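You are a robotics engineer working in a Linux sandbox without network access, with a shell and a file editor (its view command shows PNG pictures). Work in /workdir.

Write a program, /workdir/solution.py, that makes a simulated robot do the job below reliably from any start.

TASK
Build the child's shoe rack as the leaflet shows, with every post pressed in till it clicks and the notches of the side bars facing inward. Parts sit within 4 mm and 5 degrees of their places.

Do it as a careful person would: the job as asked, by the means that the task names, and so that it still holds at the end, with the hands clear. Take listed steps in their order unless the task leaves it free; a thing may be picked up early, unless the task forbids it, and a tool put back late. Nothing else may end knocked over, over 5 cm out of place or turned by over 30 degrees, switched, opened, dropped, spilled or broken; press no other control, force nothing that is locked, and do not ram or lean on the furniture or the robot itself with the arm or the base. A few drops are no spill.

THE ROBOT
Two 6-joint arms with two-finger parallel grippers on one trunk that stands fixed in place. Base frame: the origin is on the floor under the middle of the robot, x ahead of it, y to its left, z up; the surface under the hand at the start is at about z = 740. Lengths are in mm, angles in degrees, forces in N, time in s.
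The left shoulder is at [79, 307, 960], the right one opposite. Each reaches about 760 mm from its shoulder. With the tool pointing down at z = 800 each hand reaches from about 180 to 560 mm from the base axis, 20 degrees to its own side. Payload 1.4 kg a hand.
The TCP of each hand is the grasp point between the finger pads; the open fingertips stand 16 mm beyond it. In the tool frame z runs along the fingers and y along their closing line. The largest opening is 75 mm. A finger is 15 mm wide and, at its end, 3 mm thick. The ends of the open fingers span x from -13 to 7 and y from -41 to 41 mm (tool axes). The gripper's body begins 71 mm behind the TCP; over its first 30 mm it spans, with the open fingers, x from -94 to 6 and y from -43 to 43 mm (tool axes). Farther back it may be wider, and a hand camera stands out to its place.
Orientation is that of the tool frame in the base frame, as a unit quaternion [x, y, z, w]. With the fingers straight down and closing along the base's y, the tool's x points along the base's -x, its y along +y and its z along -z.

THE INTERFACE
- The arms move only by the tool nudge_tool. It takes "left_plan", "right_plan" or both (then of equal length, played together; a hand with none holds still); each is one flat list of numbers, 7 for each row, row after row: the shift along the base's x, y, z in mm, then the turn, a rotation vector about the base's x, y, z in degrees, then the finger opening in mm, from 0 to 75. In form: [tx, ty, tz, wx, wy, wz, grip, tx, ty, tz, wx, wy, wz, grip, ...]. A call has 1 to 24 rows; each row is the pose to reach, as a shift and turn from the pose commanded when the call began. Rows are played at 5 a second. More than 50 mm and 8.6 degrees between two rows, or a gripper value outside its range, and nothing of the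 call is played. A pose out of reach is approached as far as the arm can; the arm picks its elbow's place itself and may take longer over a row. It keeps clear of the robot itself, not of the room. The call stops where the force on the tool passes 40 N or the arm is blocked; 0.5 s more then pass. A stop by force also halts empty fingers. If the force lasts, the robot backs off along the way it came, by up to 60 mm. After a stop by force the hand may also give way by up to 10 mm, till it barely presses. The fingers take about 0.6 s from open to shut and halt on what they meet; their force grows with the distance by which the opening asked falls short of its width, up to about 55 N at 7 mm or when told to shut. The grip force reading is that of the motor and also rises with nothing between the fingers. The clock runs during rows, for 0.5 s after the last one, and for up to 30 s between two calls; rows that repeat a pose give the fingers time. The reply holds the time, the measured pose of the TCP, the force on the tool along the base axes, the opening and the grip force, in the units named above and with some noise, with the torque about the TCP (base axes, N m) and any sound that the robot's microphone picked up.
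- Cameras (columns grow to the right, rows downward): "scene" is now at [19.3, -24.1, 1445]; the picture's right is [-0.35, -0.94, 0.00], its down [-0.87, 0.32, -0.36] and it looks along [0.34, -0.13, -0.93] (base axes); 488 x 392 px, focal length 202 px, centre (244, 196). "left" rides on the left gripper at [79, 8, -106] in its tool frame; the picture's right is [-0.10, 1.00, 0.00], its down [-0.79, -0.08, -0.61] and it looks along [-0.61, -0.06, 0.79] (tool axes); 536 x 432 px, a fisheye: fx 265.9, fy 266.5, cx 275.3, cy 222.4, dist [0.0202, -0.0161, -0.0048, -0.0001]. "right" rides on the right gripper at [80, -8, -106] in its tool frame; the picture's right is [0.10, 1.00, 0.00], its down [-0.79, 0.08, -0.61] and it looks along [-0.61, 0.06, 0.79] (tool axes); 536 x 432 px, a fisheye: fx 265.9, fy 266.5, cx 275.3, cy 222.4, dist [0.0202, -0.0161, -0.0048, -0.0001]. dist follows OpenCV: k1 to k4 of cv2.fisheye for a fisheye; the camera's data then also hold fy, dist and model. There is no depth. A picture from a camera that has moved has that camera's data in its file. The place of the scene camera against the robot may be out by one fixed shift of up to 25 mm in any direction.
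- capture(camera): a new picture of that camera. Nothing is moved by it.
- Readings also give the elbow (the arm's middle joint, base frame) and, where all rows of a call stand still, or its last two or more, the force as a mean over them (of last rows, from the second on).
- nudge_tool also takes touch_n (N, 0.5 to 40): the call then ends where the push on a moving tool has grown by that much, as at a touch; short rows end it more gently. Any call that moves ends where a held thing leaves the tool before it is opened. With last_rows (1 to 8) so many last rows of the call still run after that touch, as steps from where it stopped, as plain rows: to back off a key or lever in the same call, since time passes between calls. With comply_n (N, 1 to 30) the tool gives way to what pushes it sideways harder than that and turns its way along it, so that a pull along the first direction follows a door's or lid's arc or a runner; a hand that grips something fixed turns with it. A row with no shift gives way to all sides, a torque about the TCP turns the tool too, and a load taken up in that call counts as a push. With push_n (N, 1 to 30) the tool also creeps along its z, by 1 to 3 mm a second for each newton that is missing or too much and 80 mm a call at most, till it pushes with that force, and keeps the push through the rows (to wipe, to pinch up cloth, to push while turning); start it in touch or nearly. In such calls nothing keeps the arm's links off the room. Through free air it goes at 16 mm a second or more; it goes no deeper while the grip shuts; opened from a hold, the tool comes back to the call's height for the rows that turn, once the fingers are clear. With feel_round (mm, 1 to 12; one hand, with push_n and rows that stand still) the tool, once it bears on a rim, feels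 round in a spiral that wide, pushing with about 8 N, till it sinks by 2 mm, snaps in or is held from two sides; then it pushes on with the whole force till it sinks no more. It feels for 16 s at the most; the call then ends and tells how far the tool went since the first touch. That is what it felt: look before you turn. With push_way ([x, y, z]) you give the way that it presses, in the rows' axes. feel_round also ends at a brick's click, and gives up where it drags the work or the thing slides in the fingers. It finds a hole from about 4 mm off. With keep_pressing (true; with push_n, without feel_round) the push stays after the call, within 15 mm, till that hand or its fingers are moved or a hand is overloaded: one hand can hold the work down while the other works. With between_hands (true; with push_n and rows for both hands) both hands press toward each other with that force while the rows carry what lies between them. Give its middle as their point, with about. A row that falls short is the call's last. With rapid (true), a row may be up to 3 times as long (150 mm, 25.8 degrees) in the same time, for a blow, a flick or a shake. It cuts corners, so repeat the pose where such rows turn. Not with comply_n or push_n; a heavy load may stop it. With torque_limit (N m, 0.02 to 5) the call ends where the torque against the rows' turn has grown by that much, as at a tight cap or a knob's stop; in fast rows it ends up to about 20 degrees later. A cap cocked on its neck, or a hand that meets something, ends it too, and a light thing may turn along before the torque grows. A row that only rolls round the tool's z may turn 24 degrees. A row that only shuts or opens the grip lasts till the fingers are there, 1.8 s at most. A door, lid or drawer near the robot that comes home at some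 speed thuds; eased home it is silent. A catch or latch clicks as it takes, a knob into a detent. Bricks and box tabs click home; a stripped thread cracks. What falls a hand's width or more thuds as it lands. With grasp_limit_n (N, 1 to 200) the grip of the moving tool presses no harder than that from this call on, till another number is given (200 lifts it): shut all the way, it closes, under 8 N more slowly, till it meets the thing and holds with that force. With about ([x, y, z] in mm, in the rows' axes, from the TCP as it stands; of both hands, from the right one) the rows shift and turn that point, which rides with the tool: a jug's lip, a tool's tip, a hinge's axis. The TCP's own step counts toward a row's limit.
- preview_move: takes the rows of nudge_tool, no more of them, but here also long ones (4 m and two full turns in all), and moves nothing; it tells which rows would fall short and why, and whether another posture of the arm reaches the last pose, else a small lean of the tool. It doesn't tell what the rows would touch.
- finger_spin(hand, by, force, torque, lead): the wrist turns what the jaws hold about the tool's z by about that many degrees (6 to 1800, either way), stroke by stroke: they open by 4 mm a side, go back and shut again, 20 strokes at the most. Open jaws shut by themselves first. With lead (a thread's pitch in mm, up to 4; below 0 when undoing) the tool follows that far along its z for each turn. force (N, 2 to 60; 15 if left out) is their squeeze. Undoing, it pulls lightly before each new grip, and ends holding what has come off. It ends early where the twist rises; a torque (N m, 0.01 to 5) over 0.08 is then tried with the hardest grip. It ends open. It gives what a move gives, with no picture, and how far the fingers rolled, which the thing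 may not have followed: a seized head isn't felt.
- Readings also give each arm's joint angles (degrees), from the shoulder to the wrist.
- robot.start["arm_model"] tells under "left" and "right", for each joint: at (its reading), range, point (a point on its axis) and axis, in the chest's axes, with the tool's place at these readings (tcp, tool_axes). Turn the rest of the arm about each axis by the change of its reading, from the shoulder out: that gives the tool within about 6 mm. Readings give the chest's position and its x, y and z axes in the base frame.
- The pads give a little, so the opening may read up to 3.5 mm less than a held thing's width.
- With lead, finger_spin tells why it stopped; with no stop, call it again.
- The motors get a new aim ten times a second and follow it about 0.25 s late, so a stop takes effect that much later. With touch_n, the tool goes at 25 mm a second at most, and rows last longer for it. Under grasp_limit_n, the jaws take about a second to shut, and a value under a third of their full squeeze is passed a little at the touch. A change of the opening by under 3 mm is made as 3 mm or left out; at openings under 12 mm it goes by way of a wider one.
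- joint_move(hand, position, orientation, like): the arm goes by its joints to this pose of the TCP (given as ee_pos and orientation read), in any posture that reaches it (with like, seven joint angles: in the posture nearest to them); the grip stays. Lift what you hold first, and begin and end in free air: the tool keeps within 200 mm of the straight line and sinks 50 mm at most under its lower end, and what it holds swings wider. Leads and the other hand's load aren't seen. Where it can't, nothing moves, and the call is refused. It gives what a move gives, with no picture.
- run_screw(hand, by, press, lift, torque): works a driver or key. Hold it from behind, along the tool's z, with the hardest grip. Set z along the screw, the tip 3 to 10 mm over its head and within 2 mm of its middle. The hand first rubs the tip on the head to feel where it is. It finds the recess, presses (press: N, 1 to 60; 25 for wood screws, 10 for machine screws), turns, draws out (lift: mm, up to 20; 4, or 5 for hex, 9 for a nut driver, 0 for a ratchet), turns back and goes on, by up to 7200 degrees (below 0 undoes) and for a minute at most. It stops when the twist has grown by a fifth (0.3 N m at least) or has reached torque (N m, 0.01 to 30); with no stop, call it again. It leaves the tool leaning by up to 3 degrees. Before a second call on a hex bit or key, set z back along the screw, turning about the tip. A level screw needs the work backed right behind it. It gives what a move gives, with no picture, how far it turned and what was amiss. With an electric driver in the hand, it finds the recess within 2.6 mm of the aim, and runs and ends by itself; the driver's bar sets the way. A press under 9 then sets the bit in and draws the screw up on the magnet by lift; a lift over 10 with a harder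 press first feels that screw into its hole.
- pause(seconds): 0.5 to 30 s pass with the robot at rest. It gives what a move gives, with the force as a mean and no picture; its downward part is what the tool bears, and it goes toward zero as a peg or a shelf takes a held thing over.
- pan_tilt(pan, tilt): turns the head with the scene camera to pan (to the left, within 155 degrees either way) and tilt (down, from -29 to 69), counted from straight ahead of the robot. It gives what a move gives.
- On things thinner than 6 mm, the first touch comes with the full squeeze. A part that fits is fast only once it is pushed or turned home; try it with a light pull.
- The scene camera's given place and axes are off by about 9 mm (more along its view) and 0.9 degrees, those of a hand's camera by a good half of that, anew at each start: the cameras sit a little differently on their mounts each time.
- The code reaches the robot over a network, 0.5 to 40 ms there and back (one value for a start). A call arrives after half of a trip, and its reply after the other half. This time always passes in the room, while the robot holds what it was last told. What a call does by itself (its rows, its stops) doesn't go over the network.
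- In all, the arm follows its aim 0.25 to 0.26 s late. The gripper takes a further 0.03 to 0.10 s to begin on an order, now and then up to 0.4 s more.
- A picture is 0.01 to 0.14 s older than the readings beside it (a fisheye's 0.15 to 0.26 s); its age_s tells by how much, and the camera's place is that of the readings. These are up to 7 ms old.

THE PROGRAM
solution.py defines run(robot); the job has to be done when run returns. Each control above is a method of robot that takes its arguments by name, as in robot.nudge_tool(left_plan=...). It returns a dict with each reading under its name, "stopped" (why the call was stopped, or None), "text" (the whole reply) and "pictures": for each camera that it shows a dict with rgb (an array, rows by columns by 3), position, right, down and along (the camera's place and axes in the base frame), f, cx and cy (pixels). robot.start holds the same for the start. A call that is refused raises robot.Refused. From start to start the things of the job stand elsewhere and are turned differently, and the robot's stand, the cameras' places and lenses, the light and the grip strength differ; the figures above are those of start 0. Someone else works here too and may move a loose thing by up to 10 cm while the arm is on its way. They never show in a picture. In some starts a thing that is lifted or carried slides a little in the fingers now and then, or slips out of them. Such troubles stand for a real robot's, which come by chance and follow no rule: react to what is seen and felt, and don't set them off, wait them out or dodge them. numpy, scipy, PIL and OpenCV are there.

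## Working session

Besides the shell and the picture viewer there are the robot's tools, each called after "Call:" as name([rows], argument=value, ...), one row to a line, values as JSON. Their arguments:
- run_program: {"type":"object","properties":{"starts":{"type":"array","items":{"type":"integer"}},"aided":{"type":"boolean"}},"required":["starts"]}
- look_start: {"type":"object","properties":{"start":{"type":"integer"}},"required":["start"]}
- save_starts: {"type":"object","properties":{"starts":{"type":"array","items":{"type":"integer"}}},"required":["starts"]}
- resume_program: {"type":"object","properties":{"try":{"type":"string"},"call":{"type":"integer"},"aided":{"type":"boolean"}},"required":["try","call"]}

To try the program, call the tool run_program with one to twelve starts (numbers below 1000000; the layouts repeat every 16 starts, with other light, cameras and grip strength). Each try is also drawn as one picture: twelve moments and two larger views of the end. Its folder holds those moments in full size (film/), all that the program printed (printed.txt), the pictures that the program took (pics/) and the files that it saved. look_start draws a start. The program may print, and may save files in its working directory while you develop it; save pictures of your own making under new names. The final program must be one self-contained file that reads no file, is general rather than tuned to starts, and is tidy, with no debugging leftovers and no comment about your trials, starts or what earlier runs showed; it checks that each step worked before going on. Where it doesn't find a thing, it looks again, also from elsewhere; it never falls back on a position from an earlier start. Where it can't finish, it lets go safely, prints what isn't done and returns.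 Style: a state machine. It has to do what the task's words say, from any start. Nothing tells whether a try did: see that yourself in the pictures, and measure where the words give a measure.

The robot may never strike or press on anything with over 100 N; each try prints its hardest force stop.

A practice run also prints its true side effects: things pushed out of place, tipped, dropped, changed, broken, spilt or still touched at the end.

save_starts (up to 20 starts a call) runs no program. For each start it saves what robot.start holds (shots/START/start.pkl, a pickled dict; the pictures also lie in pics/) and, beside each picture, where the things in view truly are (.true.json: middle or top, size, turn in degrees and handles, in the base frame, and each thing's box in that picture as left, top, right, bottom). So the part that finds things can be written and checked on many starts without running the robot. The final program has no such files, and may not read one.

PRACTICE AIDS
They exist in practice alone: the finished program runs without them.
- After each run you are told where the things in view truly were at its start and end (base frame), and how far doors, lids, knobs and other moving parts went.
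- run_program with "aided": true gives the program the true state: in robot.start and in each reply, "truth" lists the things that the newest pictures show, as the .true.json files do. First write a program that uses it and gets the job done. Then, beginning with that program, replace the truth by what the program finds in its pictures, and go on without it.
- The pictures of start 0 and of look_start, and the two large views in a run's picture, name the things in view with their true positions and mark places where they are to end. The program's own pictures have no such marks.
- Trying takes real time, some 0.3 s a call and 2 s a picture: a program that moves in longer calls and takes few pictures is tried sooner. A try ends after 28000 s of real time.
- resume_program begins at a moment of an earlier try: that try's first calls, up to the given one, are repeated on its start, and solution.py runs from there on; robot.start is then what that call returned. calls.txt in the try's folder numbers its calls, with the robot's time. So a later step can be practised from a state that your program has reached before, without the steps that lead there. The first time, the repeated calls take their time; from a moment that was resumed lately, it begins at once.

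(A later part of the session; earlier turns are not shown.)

View /workdir/v/a.png

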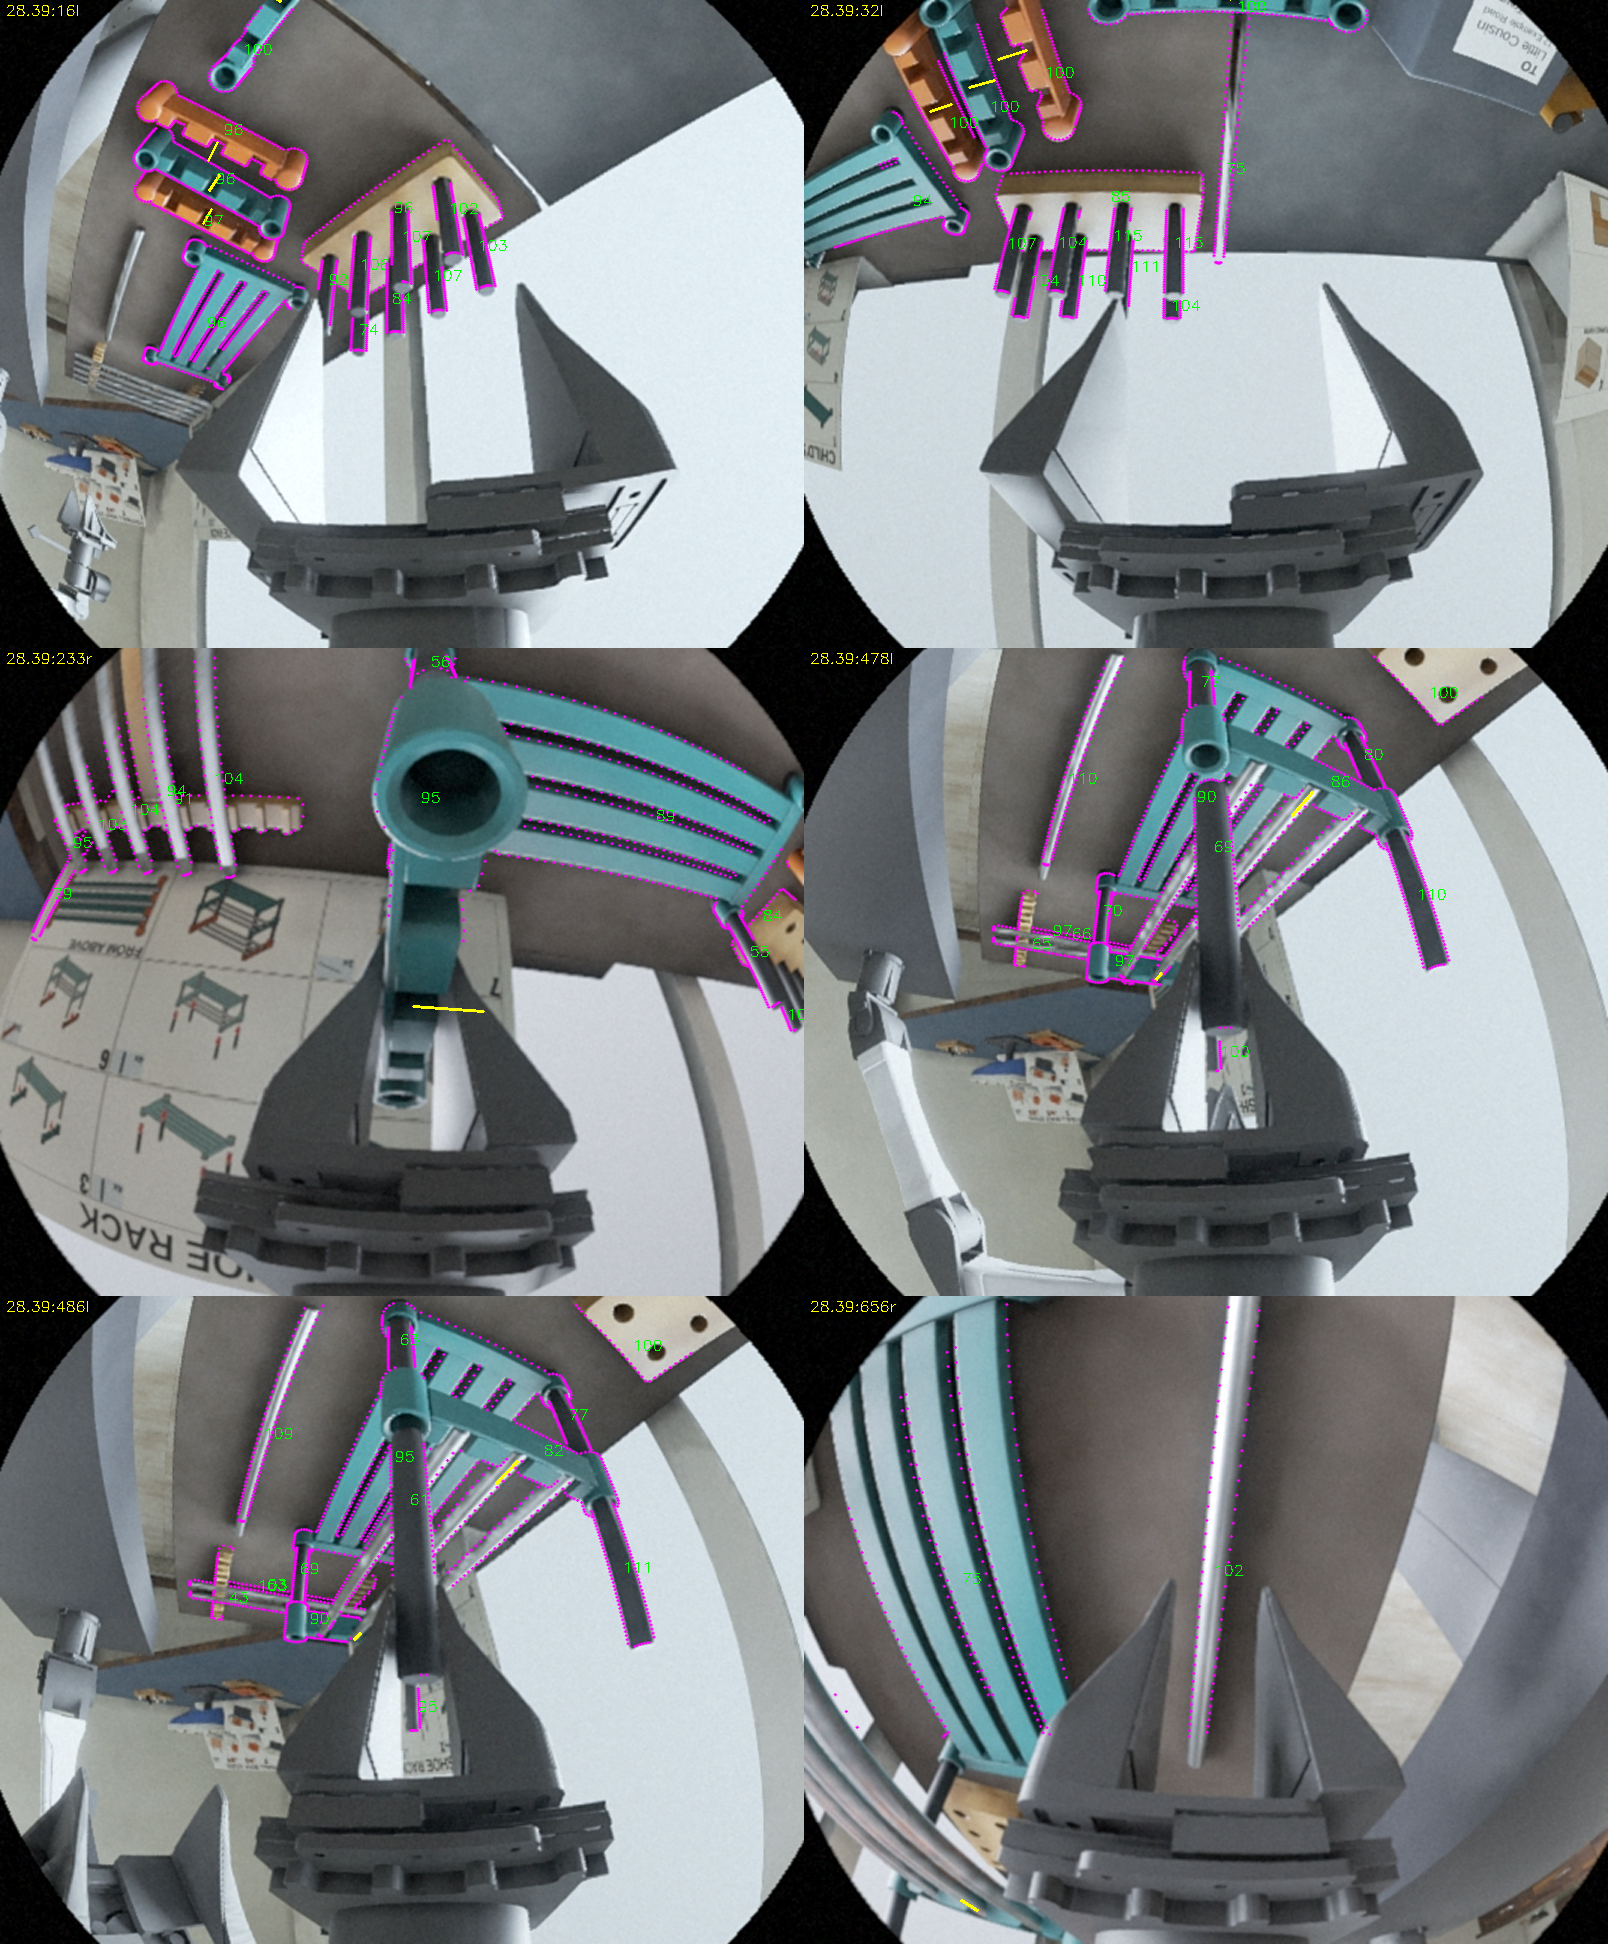

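```bash
cd /workdir && ls runs | grep -E "start(7|23|39)$" | tr '\n' ' '; cat > dev/t120.py <<'E'
from common import *
# true and false finds of loose rails
E={}
def slide(view, X):
        z, length = np.arange(-300, 301), int(RAIL.length)
        lines = apply(X, z[:, None, None] * UP + np.outer([0, -10, 10], unit(np.cross(UP, inv(X)[:3, 3]))))
        values, shown = sample(view.signal("silver"), view.pixels(lines)), view.shows(lines[:, 0])
        ridge = (np.clip(values[:, 0] - values[:, 1:].mean(1), 0, 0.4) - 0.15) * shown
        rise = 8 * gaussian_filter1d(values[:, 0], 2.5, order=1) * shown
        ends = np.clip([rise[:-length], -rise[length:]], 0, 0.6)
        best = np.argmax(np.convolve(ridge, np.ones(length + 1), "valid") / 20 + ends.sum(0))
        E['ends']=ends[:,best]; E['ridge']=np.percentile(ridge[best:best+length][shown[best:best+length]].tolist() or [0],[10,50])+.15
        beyond=[np.r_[best-40:best-10],np.r_[best+length+10:best+length+40]]; E['beyond']=np.array([np.mean(ridge[np.clip(i,0,600)])+.15 for i in beyond])
        return X @ at(0, 0, z[best] + length / 2) if ends[:, best].max() > 0.3 else None
Sight.slide=staticmethod(slide)
for run in sys.argv[1:]:
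    f=folder(run); looks=sorted(glob.glob(f+'/snaps/look*.pkl'),key=number)
    for l in looks[3:14]+looks[14::4]:
        n=number(l); job=snap(run,n); b=job.belief; h,p=picture(f,n); s=job.sight
        if b.things[2].pose is None: continue
        v=s.view(h,p); s.follow_all(v,[t for t in b.known() if not t.kind.round])
        tr=[x for k in sorted(glob.glob(f+'/snaps/truth*.pkl'),key=lambda k:abs(number(k)-n))[:3] for x in pickle.load(open(k,'rb')) if x['name']=='rack rail' and x['centre'][2]<752]
        ts=[t for t in b.of(RAIL) if not t.base and not t.hand]
        for t in ts: t.pose=None
        t=ts[0] if ts else Thing(RAIL,b.things[-1].slot)
        for c in s.candidates(v,t,(job.room.window-480,job.room.window+10)):
            if c[0]>job.room.window-40: continue
            r=s.locate(v,t,*c)
            if r[0]>0.55:
                X=b.camera(h)@r[1].pose; d=min([inv(X)[:3]@np.r_[x['centre'],1] for x in tr]+[np.full(3,999.)],key=norm)
                print(run,n,'TRUE %4.0f'%d[2] if norm(d[:2])<20 else 'false    ','%.2f'%r[0],r[1].count,'ends',E['ends'],'ridge',E['ridge'],'beyond',E['beyond'],X[:2,3].round(),'far %.0f'%norm(r[1].pose[:3,3]),'axial info %.2f'%r[1].information[2,2])
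E
export OMP_NUM_THREADS=1; (python dev/t120.py 28.39 28.19 28.16 > /tmp/a.txt 2>&1 &  sleep 3; python dev/t120.py 26.23 25.7 28.25 > /tmp/b.txt 2>&1; wait); cat /tmp/a.txt /tmp/b.txt | cut -c1-170 | head -80
```

```text
002_start7 022_start7 023_start7 024_start7 025_start7 026_start23 028_start39 28.39 32 false     0.71 100 ends [0.6  0.01] ridge [-0.   0.4] beyond [ 0.15 -0.  ] [460. 438.] far 386 axial info 0.00
28.39 32 false     0.75 100 ends [0.33 0.  ] ridge [-0.   0.4] beyond [-0.  0.] [460. 439.] far 386 axial info 0.00
28.39 32 false     0.73 100 ends [0.01 0.26] ridge [-0.   0.4] beyond [-0.    0.12] [460. 439.] far 386 axial info 0.00
28.39 61 TRUE   -4 0.95 88 ends [0.  0.4] ridge [0.22 0.4 ] beyond [0.1 0. ] [281. -33.] far 202 axial info 0.02
28.39 61 TRUE   -4 0.94 88 ends [0.02 0.37] ridge [0.2 0.4] beyond [0.1 0. ] [281. -34.] far 202 axial info 0.02
28.39 586 false     0.57 94 ends [0.6  0.01] ridge [0.  0.4] beyond [0.08 0.  ] [ 545. -341.] far 440 axial info 0.00
28.19 27 false     0.56 100 ends [0.   0.32] ridge [0.13 0.32] beyond [0.01 0.13] [ 275. -423.] far 388 axial info 0.06
28.19 27 false     0.57 99 ends [0.   0.32] ridge [0.13 0.32] beyond [0.   0.13] [ 274. -423.] far 388 axial info 0.06
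28.19 472 false     0.69 81 ends [0.54 0.  ] ridge [-0.    0.37] beyond [0.02 0.36] [ 634. -292.] far 425 axial info 0.05
28.19 472 false     0.68 81 ends [0.58 0.  ] ridge [-0.   0.4] beyond [0.03 0.38] [ 634. -293.] far 425 axial info 0.05
28.19 472 false     0.68 81 ends [0.  0.6] ridge [-0.    0.35] beyond [0.37 0.02] [ 634. -292.] far 425 axial info 0.05
26.23 96 TRUE   73 0.64 85 ends [0.12 0.11] ridge [0.   0.37] beyond [ 0.15 -0.  ] [ 278. -117.] far 222 axial info 0.00
26.23 185 TRUE    4 0.98 88 ends [0.05 0.6 ] ridge [0.15 0.4 ] beyond [0.06 0.14] [270. -48.] far 331 axial info 0.04
26.23 185 TRUE    4 0.98 88 ends [0.06 0.6 ] ridge [0.16 0.4 ] beyond [0.03 0.13] [270. -48.] far 331 axial info 0.04
25.7 37 TRUE    5 1.00 106 ends [0.11 0.6 ] ridge [0.22 0.4 ] beyond [-0.   0.1] [276. -42.] far 420 axial info 0.03
25.7 221 false     0.56 100 ends [0.01 0.6 ] ridge [0.3 0.4] beyond [0.15 0.  ] [ 117. -213.] far 444 axial info 0.03
25.7 497 TRUE   -5 0.85 106 ends [-0.  0.] ridge [-0. -0.] beyond [ 0.15 -0.  ] [278. -32.] far 454 axial info 0.01
25.7 497 TRUE   -5 0.85 106 ends [0.6  0.17] ridge [0.4 0.4] beyond [0.11 0.  ] [278. -32.] far 454 axial info 0.01
25.7 525 false     0.60 93 ends [0.56 0.15] ridge [-0.    0.34] beyond [0.12 0.  ] [ 545. -350.] far 440 axial info 0.00
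25.7 525 false     0.56 46 ends [0.17 0.34] ridge [-0. -0.] beyond [-0. -0.] [569.  83.] far 479 axial info 0.00
```

```bash
cd /workdir && wc -l src/*.py && cat mk.sh && ls dev | wc -l && grep -n "^def \|^class \|^    def " src/d_sight.py src/e_room.py src/g_plan.py src/h_job.py | cut -c1-120
```

```text
   230 src/a_geometry.py
   261 src/b_shapes.py
   221 src/c_belief.py
   619 src/d_sight.py
   151 src/e_room.py
   222 src/f_arm.py
   311 src/g_plan.py
   696 src/h_job.py
  2711 total
#!/bin/bash
# usage: mk.sh [snapshot to resume from]
cd /workdir
echo "RESUME = '$1'; STATES = 'survey choose review search pick carry hand_over set_down fit lay secure press check_bar check_rails recover finish'.split()" > dev/conf.py
python build.py solution.py dev/snap.py dev/conf.py dev/trace.py $2
162
src/d_sight.py:3:def stand_out(rgb, colour):
src/d_sight.py:17:def sample(image, uv):
src/d_sight.py:23:class View:
src/d_sight.py:26:    def __init__(self, name, picture):
src/d_sight.py:37:    def pixels(self, P):
src/d_sight.py:45:    def cover(self, mask, points, grow):
src/d_sight.py:51:    def cover_hand(self, mount, opening):
src/d_sight.py:60:    def shows(self, P, mask=None):
src/d_sight.py:65:    def signal(self, colour):
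src/d_sight.py:71:    def slopes(self):
src/d_sight.py:76:    def contrast(self, uv, normal, colour):
src/d_sight.py:81:    def linearise(self, X, points, out):
src/d_sight.py:92:    def edges(self, uv, normal, colour, reach):
src/d_sight.py:108:    def rod_sides(self, X, points, side, doubt):
src/d_sight.py:136:    def rod_end(self, X, rim, reach):
src/d_sight.py:154:class Fit:
src/d_sight.py:157:    def __init__(self, X, information, slope, share, count):
src/d_sight.py:161:class Sight:
src/d_sight.py:164:    def __init__(self, belief):
src/d_sight.py:168:    def view(self, name, picture):
src/d_sight.py:176:    def surroundings(self, name, but=(), camera=None):
src/d_sight.py:184:    def unhidden(points, beside, colour, things, arms):
src/d_sight.py:201:    def outline(self, view, kind, X, surroundings):
src/d_sight.py:209:    def search(self, view, kind, X, doubt, points, out):
src/d_sight.py:231:    def fit(self, view, kind, start, doubt, surroundings, own=False):
src/d_sight.py:278:    def fit_rod(view, kind, X, doubt, points, ends):
src/d_sight.py:302:    def fit_known(self, view, thing):
src/d_sight.py:321:    def follow(self, view, thing):
src/d_sight.py:340:    def least_share(thing):
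src/d_sight.py:344:    def follow_all(self, view, things):
src/d_sight.py:354:    def follow_known(self, view):
src/d_sight.py:366:    def tell_side(self, view, bar, X):
src/d_sight.py:387:    def vote_on_rail(self, view, rail, T):
src/d_sight.py:404:    def from_above(self, view, height, xs, ys):
src/d_sight.py:410:    def bare(self, view, thing):
src/d_sight.py:421:    def candidates(self, view, thing, depths):
src/d_sight.py:446:    def propped(self, thing, frame, camera):
src/d_sight.py:460:    def locate(self, view, thing, x, y, angle):
src/d_sight.py:484:    def is_plausible(view, kind, X):
src/d_sight.py:497:    def slide(view, X):
src/d_sight.py:509:    def lying_doubt(kind, mm):
src/d_sight.py:513:    def discover(self, view, depths):
src/d_sight.py:540:    def shows_in(self, view, part, T):
src/d_sight.py:546:    def stock(self, view, store):
src/d_sight.py:557:    def restock(self, view, store):
src/d_sight.py:566:    def taken(self, thing, T, but=None):
src/d_sight.py:572:    def back_of_table(self, view):
src/d_sight.py:589:    def find_fingers(self, hand, views):
src/e_room.py:3:class Room:
src/e_room.py:8:    def __init__(self, belief):
src/e_room.py:16:    def foreseen(self, filled, gone):
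src/e_room.py:24:    def obstacles(self, ignore):
src/e_room.py:28:    def take_stock(self):
src/e_room.py:35:    def trunk(P):
src/e_room.py:40:    def walls(self, P):
src/e_room.py:46:    def unknown(self, P):
src/e_room.py:54:    def distance(self, balls, ignore=()):
src/e_room.py:69:    def body(self, hand, q, opening, load=None):
src/e_room.py:78:    def own_gap(self, hand, q, balls):
src/e_room.py:88:    def clearance(self, hand, q, opening, load=None, ignore=(), alone=False):
src/e_room.py:100:    def stops(self, kin, ends, count):
src/e_room.py:117:    def route(self, hand, goal, opening):
src/g_plan.py:9:def pinch(point, azimuth, tilt, depth):
src/g_plan.py:14:def rod_grasps(opening, rows):
src/g_plan.py:19:def bar_grasps(opening, rows):
src/g_plan.py:41:def moved_with(kind, old, new, T):
src/g_plan.py:49:def way_in(purpose, T):
src/g_plan.py:57:class Planner:
src/g_plan.py:63:    def __init__(self, belief, room, sight, start):
src/g_plan.py:71:    def shun(self, move, cost):
src/g_plan.py:75:    def rate(self, hand, T, opening, purpose, part):
src/g_plan.py:102:    def options(self, hand, part, grasps, places, purpose, used=True):
src/g_plan.py:112:    def stations(self, kind):
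src/g_plan.py:123:    def spots(self, part):
src/g_plan.py:136:    def apart(kind, grasps):
src/g_plan.py:143:    def relays(self, part, grasps, value, wanted, spots, stations):
src/g_plan.py:173:    def helps(self, part):
src/g_plan.py:180:    def seatings(self, part, grasps, seat):
src/g_plan.py:191:    def pick(self, parts, seats, surcharges=None):
src/g_plan.py:215:    def carry(self, part, seat):
src/g_plan.py:226:    def present_grasp(part):
src/g_plan.py:229:    def holds(self, part, purpose):
src/g_plan.py:237:    def easiest(self, part, purpose):
src/g_plan.py:240:    def standing_aside(self, posts, bars):
src/g_plan.py:252:    def stow(self, bar, seat, future):
src/g_plan.py:275:    def lookout(self, hand, points, distance, across=None, unlike=(), avoid=None, part=None):
src/h_job.py:8:class Seat:
src/h_job.py:11:    def __init__(self, name, kind, T, depth):
src/h_job.py:16:    def empty(self):
src/h_job.py:20:def leaflet():
src/h_job.py:35:def feet(kind, T):
src/h_job.py:41:class Job:
src/h_job.py:47:    def __init__(self, robot):
src/h_job.py:58:    def run(self, state="survey"):
src/h_job.py:75:    def claim(self, hand, T, force=0):
src/h_job.py:82:    def reach(self, hand, T, opening=None, way=None, claim=None):
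src/h_job.py:107:    def write_off(self, part):
src/h_job.py:114:    def check_load(self, hand):
src/h_job.py:120:    def let_go(self, move, way):
src/h_job.py:127:    def look(self, hand):
src/h_job.py:142:    def look_at(self, hand, points, distance, **wishes):
src/h_job.py:152:    def look_over(self, hand, zone):
src/h_job.py:160:    def misfit(self, part, place):
src/h_job.py:165:    def unsure(self, part, axes=slice(0, 2)):
src/h_job.py:171:    def watch(self, hand, part, **wishes):
src/h_job.py:184:    def poll_rails(self, seats):
src/h_job.py:200:    def take_hold(self, move):
src/h_job.py:232:    def lay_in_jaws(self, part):
src/h_job.py:244:    def goal(self, place, shift):
src/h_job.py:249:    def come_over(self, place):
src/h_job.py:261:    def check_goal(self):
src/h_job.py:269:    def hover(self, place, height, good, lined_up=False):
src/h_job.py:279:    def height(self):
src/h_job.py:283:    def lower(self, place, height):
src/h_job.py:296:    def push_on(self, force):
src/h_job.py:306:    def level_out(self):
src/h_job.py:312:    def is_seen_in(self):
src/h_job.py:323:    def push_home(self, hand):
src/h_job.py:345:    def future_of(self, kind):
src/h_job.py:351:    def loose(self, *kinds):
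src/h_job.py:354:    def rescue(self):
src/h_job.py:379:    def survey(self):
src/h_job.py:411:    def choose(self):
src/h_job.py:443:    def review(self):
src/h_job.py:456:    def search(self):
src/h_job.py:468:    def pick(self):
src/h_job.py:480:    def carry(self):
src/h_job.py:495:    def hand_over(self):
src/h_job.py:507:    def set_down(self):
src/h_job.py:522:    def fit(self):
src/h_job.py:553:    def lay(self):
src/h_job.py:570:    def secure(self):
src/h_job.py:586:    def press(self):
src/h_job.py:601:    def check_bar(self):
src/h_job.py:628:    def check_rails(self):
src/h_job.py:651:    def recover(self):
src/h_job.py:665:    def lay_aside(self, part):
src/h_job.py:681:    def finish(self):
src/h_job.py:695:def run(robot):
```

```bash
cd /workdir && cat src/h_job.py
```

```text
# ---------------------------------------------------------------- the job

FORCES = {POST: (16, 20, 24, 28), MIDDLE_BAR: (10,), TOP_BAR: (10,), RAIL: (4,)}
RAIL_ENTRY = turn("y", -90) @ at(6.5 - RAIL.length / 2, 0, 3) @ turn("y", -3) @ at(RAIL.length / 2) @ turn("y", 90)
PECKS = np.vstack([0 * UP, 3 * RING[[0, 12, 4, 16, 8, 20]]])


class Seat:
    """Where a part belongs on the shelf, and how deep it goes in. It is done once a click or a look has borne that out."""

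    def __init__(self, name, kind, T, depth):
        self.name, self.kind, self.pose, self.depth = name, kind, T, depth
        self.part, self.done = None, False
        self.tries = self.presses = self.relays = self.troubles = 0

    def empty(self):
        self.part, self.done, self.presses = None, False, 0


def leaflet():
    """The steps of the leaflet, each a list of seats. The shelf's x points to the robot's left, its y toward the robot."""
    steps = []
    for storey, (level, bar) in enumerate((("lower", MIDDLE_BAR), ("upper", TOP_BAR))):
        up = at(0, 0, storey * STOREY)
        sides, rows = (("left", 1), ("right", -1)), (("far", -1), ("middle", 0), ("near", 1))
        steps.append([Seat(f"{level} {row} {side} post", POST, up @ at(x * SOCKET_X, y * SOCKET_Y, POST_MIDDLE), 18)
                      for row, y in rows if y for side, x in sides])
        steps.append([Seat(f"{side} {bar.name}", bar, up @ at(x * SOCKET_X, 0, BAR_FOOT) @ turn("z", 90 + 90 * x), 18)
                      for side, x in sides])
        steps.append([Seat(f"{level} {row} rail", RAIL, up @ at(0, y * NOTCH_PITCH, RAIL_MIDDLE) @ turn("y", 90), 15)
                      for row, y in rows])
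    return steps


def feet(kind, T):
    """The lower end of an upright part, or both ends of a level one."""
    ends = apply(T, kind.ends)
    return ends[ends[:, 2] < ends[:, 2].min() + 50]


class Job:
    """The state machine. Each state is a method that returns the name of the next, or raises Trouble."""

    PATIENCE = 10
    PARKS = {"left": tool([300, 470, 1020], 35, 10), "right": tool([300, -470, 1020], -35, 10)}

    def __init__(self, robot):
        self.robot, self.belief, self.arms = robot, Belief(robot.start), {}
        self.room, self.sight = Room(self.belief), Sight(self.belief)
        self.planner = Planner(self.belief, self.room, self.sight, robot.start)
        for hand in HANDS:
            self.arms[hand] = Arm(robot, hand, self.belief, self.arms)
            self.sight.find_fingers(hand, [View(hand, robot.start["pictures"][hand])])
        self.steps = leaflet()
        self.seat, self.move, self.later_seat, self.stowed = self.steps[0][0], None, None, []
        self.zones, self.reviews = {}, []

    def run(self, state="survey"):
        while state:
            try:
                state = getattr(self, state)()
            except Exception as trouble:
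                print(f"{self.seat.name}, {state}: {trouble}")
                if state == "finish":
                    return
                if state in ("pick", "hand_over", "set_down", "fit", "lay"):
                    self.planner.shun(self.move, 6 if isinstance(trouble, NoWay) else 1)
                if state in ("fit", "lay", "secure", "press") and not isinstance(trouble, NoWay):
                    self.belief.shelf.misses = max(self.belief.shelf.misses, 1)
                self.seat.troubles += 1
                state = "finish" if self.seat.troubles > self.PATIENCE else "recover"

    # Getting about.

    def claim(self, hand, T, force=0):
        """The room that an arm needs at T; to press, it has to aim far below."""
        kin = self.belief.kin[hand]
        q = kin.inverse(T)
        bend = self.arms[hand].bend(q, T[:3, 3], -force * UP)
        return self.room.body(hand, q + np.outer([0, 0.35, 0.7, 1.05], bend), 40, self.belief.held(hand)).reshape(-1, 4)

    def reach(self, hand, T, opening=None, way=None, claim=None):
        """Takes a hand to T, exactly if the way in is given. The other hand makes room, also for what is claimed."""
        belief, arm, other = self.belief, self.arms[hand], OTHER[hand]
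        q = arm.kin.inverse(T)
        if arm.kin.margin(q) < 1:
            raise NoWay("a pose is out of reach")
        width = max(arm.width, opening or 0)
        may_park = not belief.held(other) and norm(between(belief.tool(other), self.PARKS[other])[:3]) > 60
        needed = np.vstack([self.claim(hand, T)] + ([] if claim is None else [claim]))
        crowded = may_park and ball_gaps(needed, self.room.body(other, belief.angles(other), WIDE)) < 40
        vias = None if crowded else self.room.route(hand, q, width)
        if vias is None and may_park and T is not self.PARKS[hand]:
            self.reach(other, self.PARKS[other])
        if vias is None:
            vias = self.room.route(hand, q, width)
        if vias is None:
            raise NoWay(f"the {hand} arm finds no free way")
        if opening:
            arm.opening = opening
        if way is None:
            arm.travel([*vias, q])
        else:
            arm.settle(T, way, vias)
        self.check_load(hand)

    def write_off(self, part):
        """The part is not where it was believed to be: it will have to be looked for."""
        for seat in itertools.chain(*self.steps):
            if seat.part is part:
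                seat.empty()
        self.belief.lose(part)

    def check_load(self, hand):
        part = self.belief.held(hand)
        if part and self.arms[hand].width < part.kind.width - 7:
            self.write_off(part)
            raise Trouble(f"the {part.kind.name} has slipped out of the fingers")

    def let_go(self, move, way):
        arm = self.arms[move.hand]
        arm.grip(move.opening)
        arm.withdraw(-way, HOVER)

    # Looking.

    def look(self, hand):
        """Takes a picture, corrects the belief by it, and looks in it for whatever is missing or has been moved."""
        belief = self.belief
        self.arms[hand].wait()
        view = self.sight.view(hand, self.robot.capture(camera=hand)["pictures"][hand])
        self.sight.follow_known(view)
        self.sight.discover(view, (self.room.window - 480, self.room.window + 10))
        for thing in belief.known():
            patience = 1 if thing.kind is RAIL and not thing.seen else 3
            if thing.misses >= patience and thing.kind.width and not (thing.built or thing.hand):
                self.write_off(thing)
        if self.room.low is not None:
            self.room.take_stock()
        return view

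    def look_at(self, hand, points, distance, **wishes):
        T = self.planner.lookout(hand, points, distance, **wishes)
        if T is None:
            return None
        try:
            self.reach(hand, T, WIDE)
        except NoWay:
            return None
        return self.look(hand)

    def look_over(self, hand, zone):
        """Looks at a patch of the table, each time from another side."""
        points = np.array([[min(zone[0] + x, self.room.window), zone[1] + y, TABLE + 20]
                           for x in (-110, 0, 110) for y in (-110, 0, 110)])
        view = self.look_at(hand, points, 330, unlike=self.zones[zone])
        self.zones[zone].append(self.belief.camera(hand)[:3, 3])
        return view

    def misfit(self, part, place):
        """From each foot of a part to where it belongs."""
        gaps = feet(part.kind, place)[None] - feet(part.kind, self.belief.where(part))[:, None]
        return gaps[np.arange(len(gaps)), norm(gaps).argmin(1)]

    def unsure(self, part, axes=slice(0, 2)):
        """How well the feet of a part are known against the shelf, in mm: sideways unless other axes are named."""
        T = self.belief.where(part)
        doubt = self.belief.doubt(part, self.belief.thing_moves(self.belief.shelf))
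        return max(np.sqrt(np.diag(carried(doubt, T, at(*foot)))[axes].sum()) for foot in feet(part.kind, T))

    def watch(self, hand, part, **wishes):
        """The hand looks at the feet of a post or bar, and at what bears them.

        It does so from the side, along the jaws if the part is held; but from above at a bar that may sit askew.
        """
        T = self.belief.where(part)
        across = self.belief.tool(part.hand)[:3, 1] if part.hand else T[:3, 0]
        if part.kind in BARS and self.unsure(part) > 2.5:
            across = 2 * UP
        rises, distance = ((-25, 0, 15), 210) if part.kind is POST else ((-100, -25, 0, 15), 240)
        points = np.vstack([feet(part.kind, T) + rise * UP for rise in rises])
        return self.look_at(hand, points, distance, across=across, part=part, **wishes)

    def poll_rails(self, seats):
        """For both halves of the rail in each seat, the sum of what views from several sides say for and against it."""
        belief, eyes, votes = self.belief, [], np.zeros((len(seats), 2))
        for rise, hand in itertools.product((0.9, 0.65, 2.5, 1.2), HANDS):
            halves = [[apply(belief.shelf.pose @ seat.pose, np.outer([50, 140], way)) for way in (UP, -UP)] for seat in seats]
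            points = np.array(halves)[(votes > -0.5) & (votes < 0.1)].reshape(-1, 3)
            if not len(points):
                break
            view = self.look_at(hand, points, 250, across=3 * unit(belief.shelf.pose[:3, 1] + rise * UP), unlike=eyes)
            eyes.append(belief.camera(hand)[:3, 3])
            if view and not belief.shelf.misses:
                votes += [self.sight.vote_on_rail(view, seat.part, belief.shelf.pose @ seat.pose) for seat in seats]
        return votes

    # Taking hold.

    def take_hold(self, move):
        """Comes up to a part, looks whether it still is where it was, and grips it."""
        belief, arm, part = self.belief, self.arms[move.hand], move.part
        way = way_in(move.action, move.tool)
        T = moved_with(part.kind, move.place, belief.where(part), move.tool)
        claim = self.claim(move.hand, T, FORCES[part.kind][-1] * (move.action == "press"))
        self.reach(move.hand, shifted(T, -HOVER * way), move.opening, way, claim)
        if not part.base:
            self.belief.unsettle(part)
        seen = part.seen
        self.look(move.hand)
        if part.pose is not None and part.seen == seen and (part.misses or not part.built):
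            self.reach(move.hand, shifted(T, -(HOVER + 35) * way), way=way)
            self.look(move.hand)
        if part.pose is None or part.misses:
            if part.pose is not None and not part.hand and not self.belief.shelf.misses:
                self.write_off(part)
            raise Trouble(f"the {part.kind.name} is not where it was")
        before, T = T, moved_with(part.kind, move.place, belief.where(part), move.tool)
        if norm(between(before, T) * [1, 1, 1, 60, 60, 60]) > 22:
            raise Trouble(f"the {part.kind.name} has been moved")
        for _ in range(3):
            arm.settle(T, way)
            if norm(between(belief.tool(move.hand), T)[:3]) < 2.5:
                break
        arm.grip(0)
        if arm.width < part.kind.width - 3.6:
            self.let_go(move, way)
            if not part.hand:
                self.write_off(part)
            raise Trouble(f"the fingers missed the {part.kind.name}")

    def lay_in_jaws(self, part):
        """The jaws have squared the part up, unless their opening shows that it sits askew."""
        across = np.abs(part.pose[1, :3])
        width = part.kind.width if part.kind.round or across[0] > across[2] else 25.3
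        if self.arms[part.hand].width < width - 0.3:
            self.belief.clamp(part)
        else:
            self.belief.loosen(part, self.belief.tool(part.hand), spread(2.5, 4))
            self.look(part.hand)

    # Putting in.

    def goal(self, place, shift):
        """The pose of the hand that brings its part to a shifted place, both given in the shelf's axes."""
        move, place = self.move, self.belief.shelf.pose @ shifted(place, shift)
        return moved_with(move.part.kind, move.tool @ move.part.pose, place, move.tool)

    def come_over(self, place):
        """Brings the held part over its seat and looks at the rack from that hand. Returns the room that the arm needs."""
        move, seat = self.move, self.seat
        claim = self.claim(move.hand, self.goal(seat.pose, 0), FORCES[seat.kind][-1])
        self.reach(move.hand, self.goal(place, (seat.depth + 28) * UP), way=-UP, claim=claim)
        if seat.tries:
            self.lay_in_jaws(move.part)
        self.belief.unsettle(move.part)
        self.belief.unsettle(self.belief.shelf, 0.4)
        self.look(move.hand)
        return claim

    def check_goal(self):
        move, T = self.move, self.goal(self.seat.pose, 0)
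        if self.belief.shelf.misses:
            raise Trouble("the shelf is not where it was")
        cost = self.planner.rate(move.hand, T[None], move.opening, "fit", move.part)[0]
        if norm(between(move.tool, T)[:3]) > 25 or np.isinf(cost):
            raise Trouble(f"the {move.part.kind.name} or the shelf has moved")

    def hover(self, place, height, good, lined_up=False):
        """Settles at a height over a place till the held part is in line with it, to about so many mm."""
        hand, part = self.move.hand, self.move.part
        for again in range(4):
            off = norm(self.misfit(part, self.belief.shelf.pose @ place)[:, :2]).max()
            if (again or lined_up) and off < good + 0.15 * again:
                break
            self.arms[hand].settle(self.goal(place, height * UP), -UP)
            self.check_load(hand)

    def height(self):
        """How far the held part is above its seat, on the whole."""
        return -self.misfit(self.move.part, self.belief.shelf.pose @ self.seat.pose)[:, 2].mean()

    def lower(self, place, height):
        """Lowers the held part from a height into its seat; whether it went in. A post first feels for its socket."""
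        arm, seat = self.arms[self.move.hand], self.seat
        if seat.kind is POST:
            arm.glide(self.goal(place, (seat.depth - 10) * UP), -UP, height - seat.depth + 10, 4.5)
            height = seat.depth - 10
            if self.height() > height + 5:
                return False
        arm.glide(self.goal(place, -0.5 * UP), -UP, height, 4.5)
        if seat.kind is POST:
            return arm.clicks or self.height() < 7
        return self.is_seen_in() or self.push_on(8) or seat.tries > 2 and self.push_on(13)

    def push_on(self, force):
        """Pushes a bar that has caught on its way down the posts; whether that brings it home."""
        belief, arm = self.belief, self.arms[self.move.hand]
        gaps = self.misfit(self.move.part, belief.shelf.pose @ self.seat.pose)
        if belief.shelf.misses or norm(gaps[:, :2]).max() > 6 or np.ptp(gaps[:, 2]) > 8:
            return False
        arm.press(arm.q, belief.tool(arm.hand)[:3, 3], force)
        arm.relax(arm.q)
        return self.is_seen_in()

    def level_out(self):
        """A bar that has tipped on one post would wedge if it were pulled straight up; so its low end is lifted first."""
< truncated lines 308-396 >
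... 130, y), (x + 130, y)]
        self.zones = {zone: [] for zone in zones}
        for hand, tour in (("left", zones[:3]), ("right", zones[3:6])):
            views = [view for view in (self.look_over(hand, zone) for zone in tour) if view]
            if not views or not self.sight.find_fingers(hand, views):
                raise Trouble(f"the {hand} camera doesn't make out its fingers")
        for zone in zones[6:] + zones[:3]:
            if len(belief.known()) < len(KIT):
                self.look_over("left" if zone[1] >= y else "right", zone)
        if any(store.pose is None for store in belief.of(*STORES)):
            raise Trouble("the post block or the rail holder is not to be seen")
        room.window, room.leaflet_end = self.sight.back_of_table(overview) + [-8, 8]
        room.take_stock()
        return "choose"

    def choose(self):
        """Picks the next seat in the leaflet's order, and the part and hand for it."""
        if self.room.low is None:
            return "survey"
        if self.belief.shelf.misses:
            return "review"
        if any(self.belief.held(hand) for hand in HANDS):
            return "carry"
        seats = next((left for left in ([s for s in step if not s.done] for step in self.steps) if left), None)
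        if not seats:
            return "finish"
        self.seat = min(seats, key=lambda seat: (seat.part is None) != (seat.kind is RAIL))
        self.planner.whim = 0.7 * min(self.seat.troubles, 3) + 0.1 * self.seat.troubles
        if any(t.pose is None and t.searches < 2 for t in self.belief.things):
            return "search"
        if self.seat.part:
            return {POST: "press", RAIL: "check_rails"}.get(self.seat.kind, "check_bar")
        self.later_seat, self.move = self.rescue() or (None, None)
        if self.move:
            return "pick"
        parts = self.loose(self.seat.kind)
        parts = [part for part in parts if part.base is self.belief.shelf] or parts
        if not parts:
            return "search"
        surcharges = self.planner.standing_aside(parts, self.loose(MIDDLE_BAR)) if self.seat.kind is POST else None
        self.seat, self.move = self.planner.pick(parts, seats if self.seat.kind in BARS else [self.seat], surcharges)[0]
        if np.isinf(self.move.cost):
            if any(t.pose is None for t in self.belief.of(self.seat.kind)):
                return "search"
            raise Trouble(f"no hand can bring a {self.seat.kind.name} there")
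        return "pick"

    def review(self):
        """Looks at the shelf from above, where it may have been pushed."""
        shelf = self.belief.shelf
        free = [hand for hand in HANDS if not self.belief.held(hand)]
        hand = free[len(self.reviews) % len(free)]
        self.belief.unsettle(shelf, 2)
        points = apply(shelf.pose, [(1.2 * x, 1.5 * y, 20) for x, y in SOCKETS + [(0, 0)]])
        self.look_at(hand, points, 350, unlike=self.reviews[-4:])
        self.reviews.append(self.belief.camera(hand)[:3, 3])
        if shelf.misses:
            raise Trouble("the shelf is not where it was")
        return "choose"

    def search(self):
        """Looks over the table for a missing part, first where it was last seen."""
        part = min((t for t in self.belief.things if t.pose is None), key=lambda t: t.searches)
        part.searches += 1
        self.seat.troubles += part.searches % 4 == 0
        if self.seat.troubles > self.PATIENCE:
            raise Trouble(f"no {self.seat.kind.name} is to be found")
        self.zones.setdefault(tuple(part.last_seen), [])
        zone = min(self.zones, key=lambda z: norm(z - part.last_seen) + 130 * len(self.zones[z]))
        self.look_over("left" if zone[1] + 30 * (-1) ** part.searches > 0 else "right", zone)
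        return "choose"

    def pick(self):
        move = self.move
        self.take_hold(move)
        store = move.part.base
        self.belief.hand_to(move.part, move.hand)
        if store:
            self.belief.unsettle(store, 0.6)
        self.arms[move.hand].withdraw(UP, HOVER)
        self.check_load(move.hand)
        self.lay_in_jaws(move.part)
        return "carry"

    def carry(self):
        part = next(self.belief.held(hand) for hand in HANDS if self.belief.held(hand))
        if part.kind is self.seat.kind:
            self.move = self.planner.carry(part, self.seat)
        else:
            self.move = self.planner.stow(part, self.later_seat, self.future_of(part.kind)[1])
        if np.isinf(self.move.cost):
            self.lay_aside(part)
            raise Trouble(f"the {part.kind.name} is held so that it can't be fitted")
        self.seat.relays += self.move.action != "fit"
        if self.seat.relays > 6:
            self.seat.relays -= 3
            raise Trouble(f"the {part.kind.name} is passed on again and again")
        return "lay" if self.move.action == "fit" and part.kind is RAIL else self.move.action

    def hand_over(self):
        move, part = self.move, self.move.part
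        self.reach(move.hand, move.tool)
        self.belief.unsettle(part)
        self.look(move.hand)
        self.take_hold(move.partner)
        self.belief.hand_to(part, move.partner.hand)
        self.let_go(move, way_in("meet", move.tool))
        self.check_load(move.partner.hand)
        self.lay_in_jaws(part)
        return "carry"

    def set_down(self):
        """Stands a bar on the table, to take it anew with another grasp or hand."""
        belief, move, part = self.belief, self.move, self.move.part
        self.reach(move.hand, shifted(move.tool, HOVER * UP), way=-UP, claim=self.claim(move.hand, move.tool))
        self.belief.unsettle(part)
        self.look(move.hand)
        T = shifted(move.place @ inv(part.pose), -UP)
        if self.room.clearance(move.hand, belief.kin[move.hand].inverse(T), move.opening) < -4:
            raise Trouble("the bar has slid in the fingers")
        self.arms[move.hand].settle(T, -UP)
        belief.put(part, move.place, spread([2, 2, 0.2], [0.2, 0.2, 2]), belief.shelf)
        part.base = None
        self.let_go(move, way_in("pick", move.tool))
        return "choose"

    def fit(self):
        """Lines the held post or bar up over its seat by both cameras, and lowers it in; if need be, a little aside."""
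        move, seat, part = self.move, self.seat, self.move.part
        claim, watcher, eyes = self.come_over(seat.pose), OTHER[move.hand], []
        for _ in range(3):
            seen = part.seen
            self.watch(watcher, part, unlike=eyes, avoid=claim)
            eyes.append(self.belief.camera(watcher)[:3, 3])
            if part.seen > seen and self.unsure(part) < 1.6 and self.unsure(part, [2]) < 3:
                break
        if self.unsure(part) > 2.8 + 0.5 * seat.troubles:
            raise Trouble(f"the {part.kind.name} and its seat are not seen well enough")
        self.check_goal()
        height = seat.depth + np.clip(4 + 2 * self.unsure(part, [2]), 7, 15)
        self.hover(seat.pose, height, 1.0)
        self.belief.unsettle(part, 0.3)
        self.look(move.hand)
        self.look(watcher)
        self.arms[move.hand].take_clicks()
        seat.tries += 1
        for peck in PECKS if part.kind is POST else [0.6 * PECKS[max(seat.tries - 2, 0) % len(PECKS)]]:
            self.hover(shifted(seat.pose, peck), height, 1.0, not peck.any())
            if self.lower(shifted(seat.pose, peck), height):
                return "secure"
            if part.kind in BARS:
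                self.level_out()
            self.arms[move.hand].withdraw(UP, height - self.height() + 8)
            self.belief.unsettle(part, 0.5)
            self.look(watcher)
        raise Trouble(f"the {part.kind.name} doesn't go in")

    def lay(self):
        """A rail goes in with one end first, slides on till that end touches the back of its notch, and is then levelled."""
        seat, arm = self.seat, self.arms[self.move.hand]
        place = shifted(seat.pose, 1.3 * PECKS[max(seat.tries - 1, 0) % len(PECKS)])
        entry, height = place @ RAIL_ENTRY, seat.depth + 11
        self.come_over(entry)
        self.check_goal()
        self.hover(entry, height, 2.0)
        seat.tries += 1
        arm.glide(self.goal(entry, -0.5 * UP), -UP, height, 4.5)
        arm.shove(self.goal(entry, [-12, 0, 0]))
        arm.shove(self.goal(place, [-4, 0, -2]))
        if self.height() > 11:
            raise Trouble("the rail doesn't go in")
        arm.shove(self.goal(place, [-1, 0, 2]))
        return "secure"

    def secure(self):
        """The part is in its seat: it is pressed home, and the hand lets go."""
        belief, move, seat, part = self.belief, self.move, self.seat, self.move.part
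        if part.kind is not RAIL:
            self.push_home(move.hand)
        if part.kind is POST and not seat.done and (seat.tries < 3 or not self.is_seen_in()):
            seat.empty()
            belief.unsettle(part, 2)
            raise Trouble("the post hasn't clicked")
        belief.put(part, belief.shelf.pose @ seat.pose, SEATED, belief.shelf)
        seat.part, part.built, part.side = part, True, 9
        self.planner.shunned.clear()
        self.let_go(move, way_in("pick", move.tool))
        belief.unsettle(belief.shelf, 1 if part.kind is RAIL else 0.5)
        return "choose"

    def press(self):
        """Takes hold of a post that has not clicked, or of a bar that stands too high, and presses it again."""
        seat = self.seat
        if seat.presses >= 3:
            print(f"{seat.name}: pressed three times, but it is not sure that it is home")
            seat.done = True
            return "choose"
        move = self.move = self.planner.easiest(seat.part, "press")
        if np.isinf(move.cost):
            raise Trouble("no hand can press it")
        self.take_hold(move)
        self.push_home(move.hand)
        self.let_go(move, -UP)
        return "choose"

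    def check_bar(self):
        """Measures whether a bar has sunk all the way onto both its posts."""
        belief, seat, bar = self.belief, self.seat, self.seat.part
        belief.put(bar, belief.shelf.pose @ seat.pose, spread([1, 1, 4], [2, 1, 0.5]), belief.shelf)
        watcher, eyes = OTHER[self.move.hand], []
        self.look(watcher)
        for hand in (watcher, OTHER[watcher], watcher):
            heights = -self.misfit(bar, belief.shelf.pose @ seat.pose)[:, 2]
            if bar.misses or self.unsure(bar, [2]) > 1.5 or heights.max() > 3 or heights.min() < -6:
                self.watch(hand, bar, unlike=eyes)
                eyes.append(belief.camera(hand)[:3, 3])
        if bar.misses > 2 and not belief.shelf.misses:
            self.write_off(bar)
            raise Trouble(f"the {bar.kind.name} is not on its posts")
        if heights.min() < -6:
            belief.loosen(bar, bar.pose @ at(*bar.kind.ends[heights.argmax()]), spread(1, [2, 3, 7]))
            bar.built = False
            seat.empty()
            for hand in HANDS:
                self.watch(hand, bar)
            raise Trouble(f"the {bar.kind.name} hangs on one post")
        if heights.max() > 3:
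            return "press"
        belief.put(bar, belief.shelf.pose @ seat.pose, SEATED, belief.shelf)
        seat.done = True
        return "choose"

    def check_rails(self):
        """Looks whether the rails lie in their notches. One that rides on a bar, or is gone, is to be laid anew."""
        belief = self.belief
        seats = [seat for step in self.steps if self.seat in step for seat in step if not seat.done]
        astray = []
        for seat, (left, right) in zip(seats, self.poll_rails(seats) < -0.35):
            seat.done = not (left or right) or seat.tries > 3
            if not seat.done:
                lean, rail = int(left) - int(right), seat.part
                place = shifted(seat.pose, [4 * lean, 0, 12 - 5 * abs(lean)]) @ turn("y", -2.5 * lean)
                belief.put(rail, belief.shelf.pose @ place, spread([2.5, 5, 2], [1.8, 1, 0.1]), belief.shelf)
                rail.built = False
                seat.empty()
                astray.append(seat)
            elif left or right:
                print(f"{seat.name}: laid several times, but it is not sure that it lies in its notches")
        if astray:
            self.seat = astray[0]
            for hand in HANDS:
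                self.look(hand)
            raise Trouble("the rail doesn't lie in its notches")
        return "choose"

    def recover(self):
        """Frees the hands from wherever they are, so that the job can be planned anew."""
        for hand, arm in self.arms.items():
            self.check_load(hand)
            part = self.belief.held(hand)
            if not part and not 0 < arm.opening < arm.width + 6:
                arm.grip(arm.opening or max(36, arm.width + 20))
            gap = self.room.clearance(hand, self.belief.angles(hand), arm.width, part)
            if gap < 10:
                near_other = gap < self.room.clearance(hand, self.belief.angles(hand), arm.width, part, alone=True)
                with contextlib.suppress(Trouble):
                    arm.withdraw(-self.belief.tool(hand)[:3, 2] if near_other else UP, 45)
        return "choose"

    def lay_aside(self, part):
        """Lowers a held part onto a free place on the table, and lets go."""
        hand, room = part.hand, self.room
        kin = self.belief.kin[hand]
        for x, y, azimuth, tilt in self.planner.random.uniform([*room.low, -90, 0], [*room.high, 90, 45], (400, 4)):
            T = tool([x, y, TABLE], azimuth, tilt)
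            balls = np.vstack([moved_balls(T @ part.pose, part.kind.balls), moved_balls(T, hand_balls(40)[0])])
            T = shifted(T, (TABLE + 2 - np.min(balls[:, 2] - balls[:, 3])) * UP)
            q = kin.inverse(np.array([shifted(T, rise * UP) for rise in (0, 15, HOVER)]))
            if kin.margin(q).min() > 8 and room.clearance(hand, q[1:], 40, part, alone=True).min() > 14:
                self.reach(hand, shifted(T, HOVER * UP), way=-UP, claim=self.claim(hand, T))
                self.arms[hand].settle(T, -UP)
                self.write_off(part)
                self.let_go(Move(0, "set_down", hand, part, None, T, 40), -UP)
                return

    def finish(self):
        """Puts down what is still held, takes the hands away and says what is not done."""
        for hand in HANDS:
            try:
                self.recover()
                if self.belief.held(hand):
                    self.lay_aside(self.belief.held(hand))
                self.reach(hand, self.PARKS[hand])
            except Trouble as trouble:
                print(f"the {hand} hand is not parked: {trouble}")
        missing = [seat.name for step in self.steps for seat in step if not seat.done]
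        print("Not done: " + ", ".join(missing) if missing else "The rack is built.")


def run(robot):
    Job(robot).run()
```

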